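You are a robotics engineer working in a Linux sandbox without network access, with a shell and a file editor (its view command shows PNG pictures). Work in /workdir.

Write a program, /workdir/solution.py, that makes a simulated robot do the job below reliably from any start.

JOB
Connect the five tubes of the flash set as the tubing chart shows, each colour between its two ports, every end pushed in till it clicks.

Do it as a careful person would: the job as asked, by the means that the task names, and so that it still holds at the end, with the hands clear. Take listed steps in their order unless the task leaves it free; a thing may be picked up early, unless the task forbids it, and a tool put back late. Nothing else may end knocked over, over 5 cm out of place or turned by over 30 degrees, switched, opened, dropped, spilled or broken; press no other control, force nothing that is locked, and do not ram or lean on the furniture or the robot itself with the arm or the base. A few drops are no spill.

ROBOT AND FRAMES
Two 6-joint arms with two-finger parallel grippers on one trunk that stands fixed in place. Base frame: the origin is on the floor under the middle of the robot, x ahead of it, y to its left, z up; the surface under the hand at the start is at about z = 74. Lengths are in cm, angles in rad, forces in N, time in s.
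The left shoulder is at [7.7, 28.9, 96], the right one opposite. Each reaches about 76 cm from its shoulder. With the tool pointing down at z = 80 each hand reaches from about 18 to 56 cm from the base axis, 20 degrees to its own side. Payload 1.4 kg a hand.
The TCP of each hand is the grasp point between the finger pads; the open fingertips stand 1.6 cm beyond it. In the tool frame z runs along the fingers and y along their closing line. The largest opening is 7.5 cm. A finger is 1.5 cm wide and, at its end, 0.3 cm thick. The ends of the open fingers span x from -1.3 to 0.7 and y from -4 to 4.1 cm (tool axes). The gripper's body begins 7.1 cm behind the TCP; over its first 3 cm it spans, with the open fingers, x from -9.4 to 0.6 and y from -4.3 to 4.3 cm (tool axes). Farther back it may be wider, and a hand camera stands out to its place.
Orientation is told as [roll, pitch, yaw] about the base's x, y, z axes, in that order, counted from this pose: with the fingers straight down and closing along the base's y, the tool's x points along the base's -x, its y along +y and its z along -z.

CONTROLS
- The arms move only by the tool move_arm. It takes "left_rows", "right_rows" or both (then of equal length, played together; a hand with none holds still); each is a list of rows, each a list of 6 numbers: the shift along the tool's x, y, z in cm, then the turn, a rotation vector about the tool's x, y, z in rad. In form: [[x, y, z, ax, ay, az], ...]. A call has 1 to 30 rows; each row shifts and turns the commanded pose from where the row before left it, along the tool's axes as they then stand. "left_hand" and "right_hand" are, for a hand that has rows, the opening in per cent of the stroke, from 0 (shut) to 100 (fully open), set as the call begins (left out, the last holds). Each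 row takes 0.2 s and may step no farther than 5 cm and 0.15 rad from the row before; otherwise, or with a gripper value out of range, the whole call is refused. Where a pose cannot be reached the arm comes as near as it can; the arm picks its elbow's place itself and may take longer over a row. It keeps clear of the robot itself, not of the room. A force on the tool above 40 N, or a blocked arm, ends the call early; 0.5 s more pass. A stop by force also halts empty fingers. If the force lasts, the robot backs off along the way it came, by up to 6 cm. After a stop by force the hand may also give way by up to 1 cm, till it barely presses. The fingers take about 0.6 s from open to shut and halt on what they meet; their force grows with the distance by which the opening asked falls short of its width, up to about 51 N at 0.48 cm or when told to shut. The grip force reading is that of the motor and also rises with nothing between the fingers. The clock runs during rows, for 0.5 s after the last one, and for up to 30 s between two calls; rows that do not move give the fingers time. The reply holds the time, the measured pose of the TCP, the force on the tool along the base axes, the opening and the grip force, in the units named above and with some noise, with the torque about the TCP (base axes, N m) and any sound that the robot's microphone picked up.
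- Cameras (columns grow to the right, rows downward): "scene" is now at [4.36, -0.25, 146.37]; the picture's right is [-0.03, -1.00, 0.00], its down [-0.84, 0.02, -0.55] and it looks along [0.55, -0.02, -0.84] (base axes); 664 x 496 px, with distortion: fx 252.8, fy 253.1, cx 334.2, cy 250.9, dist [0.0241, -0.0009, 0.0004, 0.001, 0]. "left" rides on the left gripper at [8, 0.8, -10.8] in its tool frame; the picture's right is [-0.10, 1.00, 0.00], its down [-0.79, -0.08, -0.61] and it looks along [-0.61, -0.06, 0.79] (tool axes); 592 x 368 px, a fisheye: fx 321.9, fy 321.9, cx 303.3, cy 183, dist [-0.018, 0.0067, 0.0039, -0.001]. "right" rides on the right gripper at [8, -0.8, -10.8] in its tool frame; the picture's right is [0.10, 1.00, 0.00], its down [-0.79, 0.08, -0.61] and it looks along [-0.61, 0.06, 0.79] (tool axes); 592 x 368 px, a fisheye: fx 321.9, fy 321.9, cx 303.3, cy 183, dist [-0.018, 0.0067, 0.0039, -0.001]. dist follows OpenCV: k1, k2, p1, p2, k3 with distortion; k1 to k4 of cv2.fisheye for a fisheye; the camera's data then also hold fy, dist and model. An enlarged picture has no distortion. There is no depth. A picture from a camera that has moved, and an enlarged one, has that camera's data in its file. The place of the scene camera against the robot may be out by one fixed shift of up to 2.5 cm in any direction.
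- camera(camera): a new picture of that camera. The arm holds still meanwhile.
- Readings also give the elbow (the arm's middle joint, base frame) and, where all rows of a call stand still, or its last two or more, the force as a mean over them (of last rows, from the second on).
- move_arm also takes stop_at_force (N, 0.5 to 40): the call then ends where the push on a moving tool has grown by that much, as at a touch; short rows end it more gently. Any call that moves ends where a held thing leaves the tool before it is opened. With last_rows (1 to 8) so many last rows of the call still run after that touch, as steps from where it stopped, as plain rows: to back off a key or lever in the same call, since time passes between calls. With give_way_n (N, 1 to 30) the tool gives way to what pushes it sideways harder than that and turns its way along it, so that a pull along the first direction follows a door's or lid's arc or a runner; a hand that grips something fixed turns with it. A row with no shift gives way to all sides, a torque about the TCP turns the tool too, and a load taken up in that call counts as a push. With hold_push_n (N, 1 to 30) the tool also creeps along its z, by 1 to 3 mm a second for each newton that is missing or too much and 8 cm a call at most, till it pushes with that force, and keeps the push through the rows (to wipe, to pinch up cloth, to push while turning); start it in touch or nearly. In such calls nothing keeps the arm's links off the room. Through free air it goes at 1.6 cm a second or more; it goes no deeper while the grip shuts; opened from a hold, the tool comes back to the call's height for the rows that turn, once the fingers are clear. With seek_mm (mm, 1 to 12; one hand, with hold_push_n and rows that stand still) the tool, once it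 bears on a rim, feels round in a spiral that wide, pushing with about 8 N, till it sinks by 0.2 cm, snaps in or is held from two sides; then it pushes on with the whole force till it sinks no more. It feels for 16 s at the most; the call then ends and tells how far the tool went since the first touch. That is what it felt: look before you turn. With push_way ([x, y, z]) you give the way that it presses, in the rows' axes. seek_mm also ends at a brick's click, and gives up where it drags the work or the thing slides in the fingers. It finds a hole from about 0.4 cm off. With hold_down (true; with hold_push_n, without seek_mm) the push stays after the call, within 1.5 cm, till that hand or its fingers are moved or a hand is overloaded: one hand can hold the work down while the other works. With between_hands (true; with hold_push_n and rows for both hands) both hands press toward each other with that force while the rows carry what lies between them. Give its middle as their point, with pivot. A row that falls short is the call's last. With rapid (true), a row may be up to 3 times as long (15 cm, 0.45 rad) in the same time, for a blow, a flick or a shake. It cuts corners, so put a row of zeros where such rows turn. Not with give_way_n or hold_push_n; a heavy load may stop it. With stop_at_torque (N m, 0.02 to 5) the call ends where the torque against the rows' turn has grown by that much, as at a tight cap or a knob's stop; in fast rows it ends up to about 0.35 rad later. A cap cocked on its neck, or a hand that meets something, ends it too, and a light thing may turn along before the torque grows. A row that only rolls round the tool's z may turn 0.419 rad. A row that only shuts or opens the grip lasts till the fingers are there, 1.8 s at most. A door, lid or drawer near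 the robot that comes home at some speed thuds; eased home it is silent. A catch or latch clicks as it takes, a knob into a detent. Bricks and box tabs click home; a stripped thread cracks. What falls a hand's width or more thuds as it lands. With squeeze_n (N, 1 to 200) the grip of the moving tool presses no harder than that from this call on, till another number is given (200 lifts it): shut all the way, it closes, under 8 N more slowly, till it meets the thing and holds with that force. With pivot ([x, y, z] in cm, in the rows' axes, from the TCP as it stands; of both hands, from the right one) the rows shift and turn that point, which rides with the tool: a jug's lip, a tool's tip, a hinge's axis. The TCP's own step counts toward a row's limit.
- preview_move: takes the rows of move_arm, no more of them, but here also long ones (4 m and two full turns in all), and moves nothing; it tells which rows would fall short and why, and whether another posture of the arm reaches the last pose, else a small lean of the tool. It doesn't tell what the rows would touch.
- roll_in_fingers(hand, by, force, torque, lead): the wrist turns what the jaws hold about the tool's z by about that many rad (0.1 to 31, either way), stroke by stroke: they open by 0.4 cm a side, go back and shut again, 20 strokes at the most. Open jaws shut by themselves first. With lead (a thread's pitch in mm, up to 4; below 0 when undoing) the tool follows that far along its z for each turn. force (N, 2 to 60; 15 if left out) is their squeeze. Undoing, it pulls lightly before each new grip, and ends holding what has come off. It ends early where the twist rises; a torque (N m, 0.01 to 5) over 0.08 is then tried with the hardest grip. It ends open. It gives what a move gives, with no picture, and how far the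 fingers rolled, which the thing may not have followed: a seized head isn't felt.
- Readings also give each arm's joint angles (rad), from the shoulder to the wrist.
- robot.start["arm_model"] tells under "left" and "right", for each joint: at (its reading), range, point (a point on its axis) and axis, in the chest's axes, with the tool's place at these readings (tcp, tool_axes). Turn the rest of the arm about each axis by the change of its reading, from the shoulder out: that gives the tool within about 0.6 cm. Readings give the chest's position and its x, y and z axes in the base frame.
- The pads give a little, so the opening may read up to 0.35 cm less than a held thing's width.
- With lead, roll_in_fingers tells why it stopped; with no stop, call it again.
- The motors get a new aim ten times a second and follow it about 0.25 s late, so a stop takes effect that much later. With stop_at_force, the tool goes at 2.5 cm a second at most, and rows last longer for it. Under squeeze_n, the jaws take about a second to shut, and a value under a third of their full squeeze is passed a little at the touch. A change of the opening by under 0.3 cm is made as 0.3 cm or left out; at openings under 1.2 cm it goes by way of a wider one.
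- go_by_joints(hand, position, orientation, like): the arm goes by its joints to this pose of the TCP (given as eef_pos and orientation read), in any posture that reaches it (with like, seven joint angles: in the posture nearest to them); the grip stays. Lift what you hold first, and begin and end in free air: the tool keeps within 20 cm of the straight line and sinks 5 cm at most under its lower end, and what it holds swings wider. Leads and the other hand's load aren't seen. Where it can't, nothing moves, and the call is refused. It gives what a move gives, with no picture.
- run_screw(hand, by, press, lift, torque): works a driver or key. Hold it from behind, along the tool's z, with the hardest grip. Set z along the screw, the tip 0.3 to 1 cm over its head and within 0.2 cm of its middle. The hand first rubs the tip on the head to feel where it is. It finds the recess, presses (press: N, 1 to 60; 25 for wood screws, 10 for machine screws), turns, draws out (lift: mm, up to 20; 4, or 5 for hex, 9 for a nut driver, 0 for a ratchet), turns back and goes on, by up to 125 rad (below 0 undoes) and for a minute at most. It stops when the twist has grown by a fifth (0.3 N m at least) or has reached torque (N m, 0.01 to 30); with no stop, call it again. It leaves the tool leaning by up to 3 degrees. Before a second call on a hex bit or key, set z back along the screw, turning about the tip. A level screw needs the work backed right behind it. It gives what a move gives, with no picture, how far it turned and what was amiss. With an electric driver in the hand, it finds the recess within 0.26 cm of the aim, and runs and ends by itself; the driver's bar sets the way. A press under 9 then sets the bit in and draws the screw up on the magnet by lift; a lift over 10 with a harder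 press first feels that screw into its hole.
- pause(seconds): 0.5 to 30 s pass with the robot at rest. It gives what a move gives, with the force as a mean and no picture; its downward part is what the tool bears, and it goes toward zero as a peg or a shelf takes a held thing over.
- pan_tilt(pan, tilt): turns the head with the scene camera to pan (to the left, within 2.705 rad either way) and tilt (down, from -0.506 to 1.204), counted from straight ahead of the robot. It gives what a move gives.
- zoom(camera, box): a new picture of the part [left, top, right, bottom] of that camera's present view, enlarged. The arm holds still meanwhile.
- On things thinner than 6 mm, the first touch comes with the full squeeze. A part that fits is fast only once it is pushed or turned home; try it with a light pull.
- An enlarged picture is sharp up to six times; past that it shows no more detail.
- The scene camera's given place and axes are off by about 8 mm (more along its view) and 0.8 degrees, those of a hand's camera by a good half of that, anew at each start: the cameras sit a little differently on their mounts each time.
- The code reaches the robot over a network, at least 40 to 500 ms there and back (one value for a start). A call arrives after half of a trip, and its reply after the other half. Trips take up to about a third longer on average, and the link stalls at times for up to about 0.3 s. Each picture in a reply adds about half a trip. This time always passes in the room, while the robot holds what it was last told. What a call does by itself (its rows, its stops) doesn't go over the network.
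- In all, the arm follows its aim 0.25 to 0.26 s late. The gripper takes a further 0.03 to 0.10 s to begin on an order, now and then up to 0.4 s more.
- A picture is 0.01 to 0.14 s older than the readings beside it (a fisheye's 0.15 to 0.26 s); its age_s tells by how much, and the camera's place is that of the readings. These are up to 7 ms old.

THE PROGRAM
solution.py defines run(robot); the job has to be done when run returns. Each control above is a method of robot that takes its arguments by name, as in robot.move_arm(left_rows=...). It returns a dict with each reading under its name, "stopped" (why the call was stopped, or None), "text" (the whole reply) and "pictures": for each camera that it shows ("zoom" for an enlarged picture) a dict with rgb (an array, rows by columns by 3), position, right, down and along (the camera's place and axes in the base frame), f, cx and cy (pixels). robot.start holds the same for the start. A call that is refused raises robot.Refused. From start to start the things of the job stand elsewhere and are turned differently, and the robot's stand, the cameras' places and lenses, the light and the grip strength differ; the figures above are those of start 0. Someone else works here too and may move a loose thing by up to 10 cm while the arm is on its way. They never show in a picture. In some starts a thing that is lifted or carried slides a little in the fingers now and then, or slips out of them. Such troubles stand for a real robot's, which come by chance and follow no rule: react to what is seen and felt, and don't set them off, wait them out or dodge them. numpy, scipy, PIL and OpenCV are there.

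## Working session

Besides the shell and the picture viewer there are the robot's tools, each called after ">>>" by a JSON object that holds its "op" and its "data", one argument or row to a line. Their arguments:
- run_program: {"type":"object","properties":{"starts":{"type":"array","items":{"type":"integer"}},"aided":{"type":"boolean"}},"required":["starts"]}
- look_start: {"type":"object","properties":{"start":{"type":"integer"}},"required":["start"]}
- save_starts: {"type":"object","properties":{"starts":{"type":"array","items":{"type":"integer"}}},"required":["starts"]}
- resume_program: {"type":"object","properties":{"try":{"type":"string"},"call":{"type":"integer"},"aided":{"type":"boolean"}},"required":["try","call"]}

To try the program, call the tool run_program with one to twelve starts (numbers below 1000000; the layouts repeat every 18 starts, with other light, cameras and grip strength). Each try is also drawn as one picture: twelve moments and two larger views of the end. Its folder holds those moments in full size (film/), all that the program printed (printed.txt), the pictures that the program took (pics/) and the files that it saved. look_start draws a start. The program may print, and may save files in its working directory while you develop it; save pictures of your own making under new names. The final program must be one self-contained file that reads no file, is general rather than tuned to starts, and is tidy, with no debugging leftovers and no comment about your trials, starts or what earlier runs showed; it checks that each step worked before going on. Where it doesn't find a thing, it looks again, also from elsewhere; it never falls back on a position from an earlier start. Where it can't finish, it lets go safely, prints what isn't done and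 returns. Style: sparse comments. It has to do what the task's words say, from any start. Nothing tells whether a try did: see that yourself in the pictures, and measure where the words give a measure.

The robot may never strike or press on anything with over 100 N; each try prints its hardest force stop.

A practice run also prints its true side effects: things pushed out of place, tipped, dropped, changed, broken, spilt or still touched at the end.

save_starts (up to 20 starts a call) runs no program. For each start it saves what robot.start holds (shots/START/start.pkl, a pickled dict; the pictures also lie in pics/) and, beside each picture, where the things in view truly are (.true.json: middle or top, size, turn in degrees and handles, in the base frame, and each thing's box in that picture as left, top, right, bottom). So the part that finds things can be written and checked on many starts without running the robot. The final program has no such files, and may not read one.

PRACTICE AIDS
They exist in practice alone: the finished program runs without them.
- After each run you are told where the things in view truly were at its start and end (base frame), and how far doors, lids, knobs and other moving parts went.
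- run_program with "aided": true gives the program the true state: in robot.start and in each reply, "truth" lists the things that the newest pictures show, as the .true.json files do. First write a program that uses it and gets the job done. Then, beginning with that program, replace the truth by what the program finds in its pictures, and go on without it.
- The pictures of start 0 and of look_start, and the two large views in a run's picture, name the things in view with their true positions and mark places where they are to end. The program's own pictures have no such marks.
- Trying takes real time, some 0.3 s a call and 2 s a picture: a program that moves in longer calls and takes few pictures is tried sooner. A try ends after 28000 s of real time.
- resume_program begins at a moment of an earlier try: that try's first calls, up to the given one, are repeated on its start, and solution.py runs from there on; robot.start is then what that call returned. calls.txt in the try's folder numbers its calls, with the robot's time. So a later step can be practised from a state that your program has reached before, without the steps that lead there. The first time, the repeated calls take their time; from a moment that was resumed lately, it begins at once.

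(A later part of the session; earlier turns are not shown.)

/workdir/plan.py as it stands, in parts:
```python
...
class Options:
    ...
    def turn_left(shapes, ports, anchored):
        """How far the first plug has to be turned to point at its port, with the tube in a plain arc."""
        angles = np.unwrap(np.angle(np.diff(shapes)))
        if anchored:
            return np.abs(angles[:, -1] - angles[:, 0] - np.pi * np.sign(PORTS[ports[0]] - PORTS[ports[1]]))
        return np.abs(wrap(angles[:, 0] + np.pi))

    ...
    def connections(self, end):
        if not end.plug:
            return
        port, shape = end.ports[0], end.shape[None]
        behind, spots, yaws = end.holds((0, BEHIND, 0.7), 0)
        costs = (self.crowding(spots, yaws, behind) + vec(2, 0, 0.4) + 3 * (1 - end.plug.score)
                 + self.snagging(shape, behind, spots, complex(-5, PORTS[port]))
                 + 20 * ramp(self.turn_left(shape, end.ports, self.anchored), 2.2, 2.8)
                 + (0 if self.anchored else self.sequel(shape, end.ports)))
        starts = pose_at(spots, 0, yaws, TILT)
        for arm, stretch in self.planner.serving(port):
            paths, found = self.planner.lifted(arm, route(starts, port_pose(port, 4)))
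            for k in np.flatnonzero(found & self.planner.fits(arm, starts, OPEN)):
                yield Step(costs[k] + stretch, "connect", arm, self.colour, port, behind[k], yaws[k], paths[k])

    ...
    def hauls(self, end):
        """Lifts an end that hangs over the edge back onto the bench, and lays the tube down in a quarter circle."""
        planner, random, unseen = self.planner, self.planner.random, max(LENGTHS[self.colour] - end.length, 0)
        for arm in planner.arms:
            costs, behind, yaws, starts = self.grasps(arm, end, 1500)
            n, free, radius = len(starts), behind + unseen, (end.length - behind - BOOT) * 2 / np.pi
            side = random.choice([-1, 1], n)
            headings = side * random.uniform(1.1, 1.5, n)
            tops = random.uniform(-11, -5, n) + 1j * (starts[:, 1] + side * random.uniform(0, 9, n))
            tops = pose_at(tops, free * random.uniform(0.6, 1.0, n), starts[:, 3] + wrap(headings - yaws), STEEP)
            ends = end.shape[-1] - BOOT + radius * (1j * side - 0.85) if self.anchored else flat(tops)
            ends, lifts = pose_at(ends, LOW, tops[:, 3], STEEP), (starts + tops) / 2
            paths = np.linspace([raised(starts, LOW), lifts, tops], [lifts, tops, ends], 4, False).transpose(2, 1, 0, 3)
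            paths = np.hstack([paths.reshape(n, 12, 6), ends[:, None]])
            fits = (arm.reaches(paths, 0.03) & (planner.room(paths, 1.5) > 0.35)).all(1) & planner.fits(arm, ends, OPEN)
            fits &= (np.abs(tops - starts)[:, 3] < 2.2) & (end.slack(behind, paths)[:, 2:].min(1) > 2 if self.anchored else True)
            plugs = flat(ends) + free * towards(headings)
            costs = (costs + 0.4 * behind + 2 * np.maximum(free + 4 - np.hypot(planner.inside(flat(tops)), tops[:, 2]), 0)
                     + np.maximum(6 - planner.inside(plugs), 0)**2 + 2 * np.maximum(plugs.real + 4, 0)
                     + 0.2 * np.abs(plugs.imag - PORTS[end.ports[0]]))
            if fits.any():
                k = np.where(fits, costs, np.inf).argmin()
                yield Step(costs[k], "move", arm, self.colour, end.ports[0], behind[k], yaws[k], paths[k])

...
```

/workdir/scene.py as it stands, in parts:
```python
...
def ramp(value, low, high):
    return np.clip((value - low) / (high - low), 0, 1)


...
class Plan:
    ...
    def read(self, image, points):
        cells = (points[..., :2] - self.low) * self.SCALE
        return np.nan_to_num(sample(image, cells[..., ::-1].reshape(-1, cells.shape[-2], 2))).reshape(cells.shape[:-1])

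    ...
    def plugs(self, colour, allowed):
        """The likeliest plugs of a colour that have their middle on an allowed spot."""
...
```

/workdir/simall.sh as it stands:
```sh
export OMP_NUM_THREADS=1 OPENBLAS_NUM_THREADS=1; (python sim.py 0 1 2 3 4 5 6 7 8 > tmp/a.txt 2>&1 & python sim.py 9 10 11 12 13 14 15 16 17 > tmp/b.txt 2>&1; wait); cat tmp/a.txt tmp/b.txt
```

```bash
cd /workdir && python - <<'E'
s=open('plan.py').read()
s=s.replace("+ 20 * ramp(self.turn_left(shape, end.ports, self.anchored), 2.2, 2.8)","+ 45 * ramp(self.turn_left(shape, end.ports, self.anchored), 2.2, 3.0)")
s=s.replace("""                     + 0.2 * np.abs(plugs.imag - PORTS[end.ports[0]]))""","""                     + 0.2 * np.abs(plugs.imag - PORTS[end.ports[0]])
                     + 15 * self.anchored * (side * (PORTS[end.ports[0]] - PORTS[end.ports[1]]) < 0))""")
open('plan.py','w').write(s)
E
bash simall.sh
```

```text
0 17 33s 4.2 bm bC bC ym11 yr16 yC yC km kC kC gt31 gm12 gC9 gC rm9 rC rC
1 16 27s 3.5 rC rC bm bC bC gm36 ym12 ym yC yC km kC kC gt26 gC18 gC
2 19 29s 3.3 km15 bt16 bt11 bC bC km kC kC gm rm rC rC gC gC yr23 ym14 ym9 yC yC
3 15 43s 2.3 yC!2.3 yC rm11 rC rC gm11 gC gC bm28 bm12 bC bC km34 kC11 kC
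4 16 51s 4.8 ym yt15 rC rC yC11 yC gm12 gC gC bm24 bm11 bC bC km14 kC10 kC
5 20 70s 2.8 rm rm10 rC rC bm km kC kC gC gC bm bC bC ym35 yr34 yt28 ym15 ym14 yC yC
6 16 39s 4.0 bm ym yC yC km13 kt12 kC kC bC bC gm17 rC rC gm10 gC gC
7 18 39s 3.2 bm gm gC gC bC bC rm10 rC rC ym13 yC yC kt34 km20 km14 kC kt10 kC
8 17 38s 3.4 rC rC ym10 yC yC gm10 gC gC km24 km19 kC kC bm36 bm28 bm11 bC bC
9 18 48s 2.9 yt15 ym11 yC yt yC rm rC rC bm11 km10 kC kC gm14 gC gC bm bC bC
10 17 40s 4.5 rC rC km11 kC kC ym12 yt18 yC yC bt21 bC bt bC gt29 gm18 gC gC
11 16 32s 3.0 rm rC rC bm10 gm bC bC gC gC yt16 yC9 yC kr27 km16 kC13 kC
12 16 40s 4.3 km22 rC rC kC kC gm12 gC gm gC yr24 ym20 yC14 yC bm24 bC bC
13 17 46s 4.2 rm rC rC km kC kC bt16 bm bC bC ym14 yC yC gm22 gm18 gC gC
14 20 39s 3.4 gm rm rC rC gC gC ym21 yC yC kt32 km15 kt15 kC kC bm38 bt35 bm40 bm14 bC bC
15 14 36s 2.9 ym9 yC yC rC rC km kC kC gm19 bm14 bC bC gC9 gC
16 15 36s 2.9 gm rC rC bm kr23 kC15 kC br9 bC bC gC11 gC ym15 yC10 yC
17 19 40s 2.2 ym35!2.2 rC rC bm bC bC km kC kC gm15 gC gC ym40 ym41 yt35 ym22 ym21 yC10 yC
```

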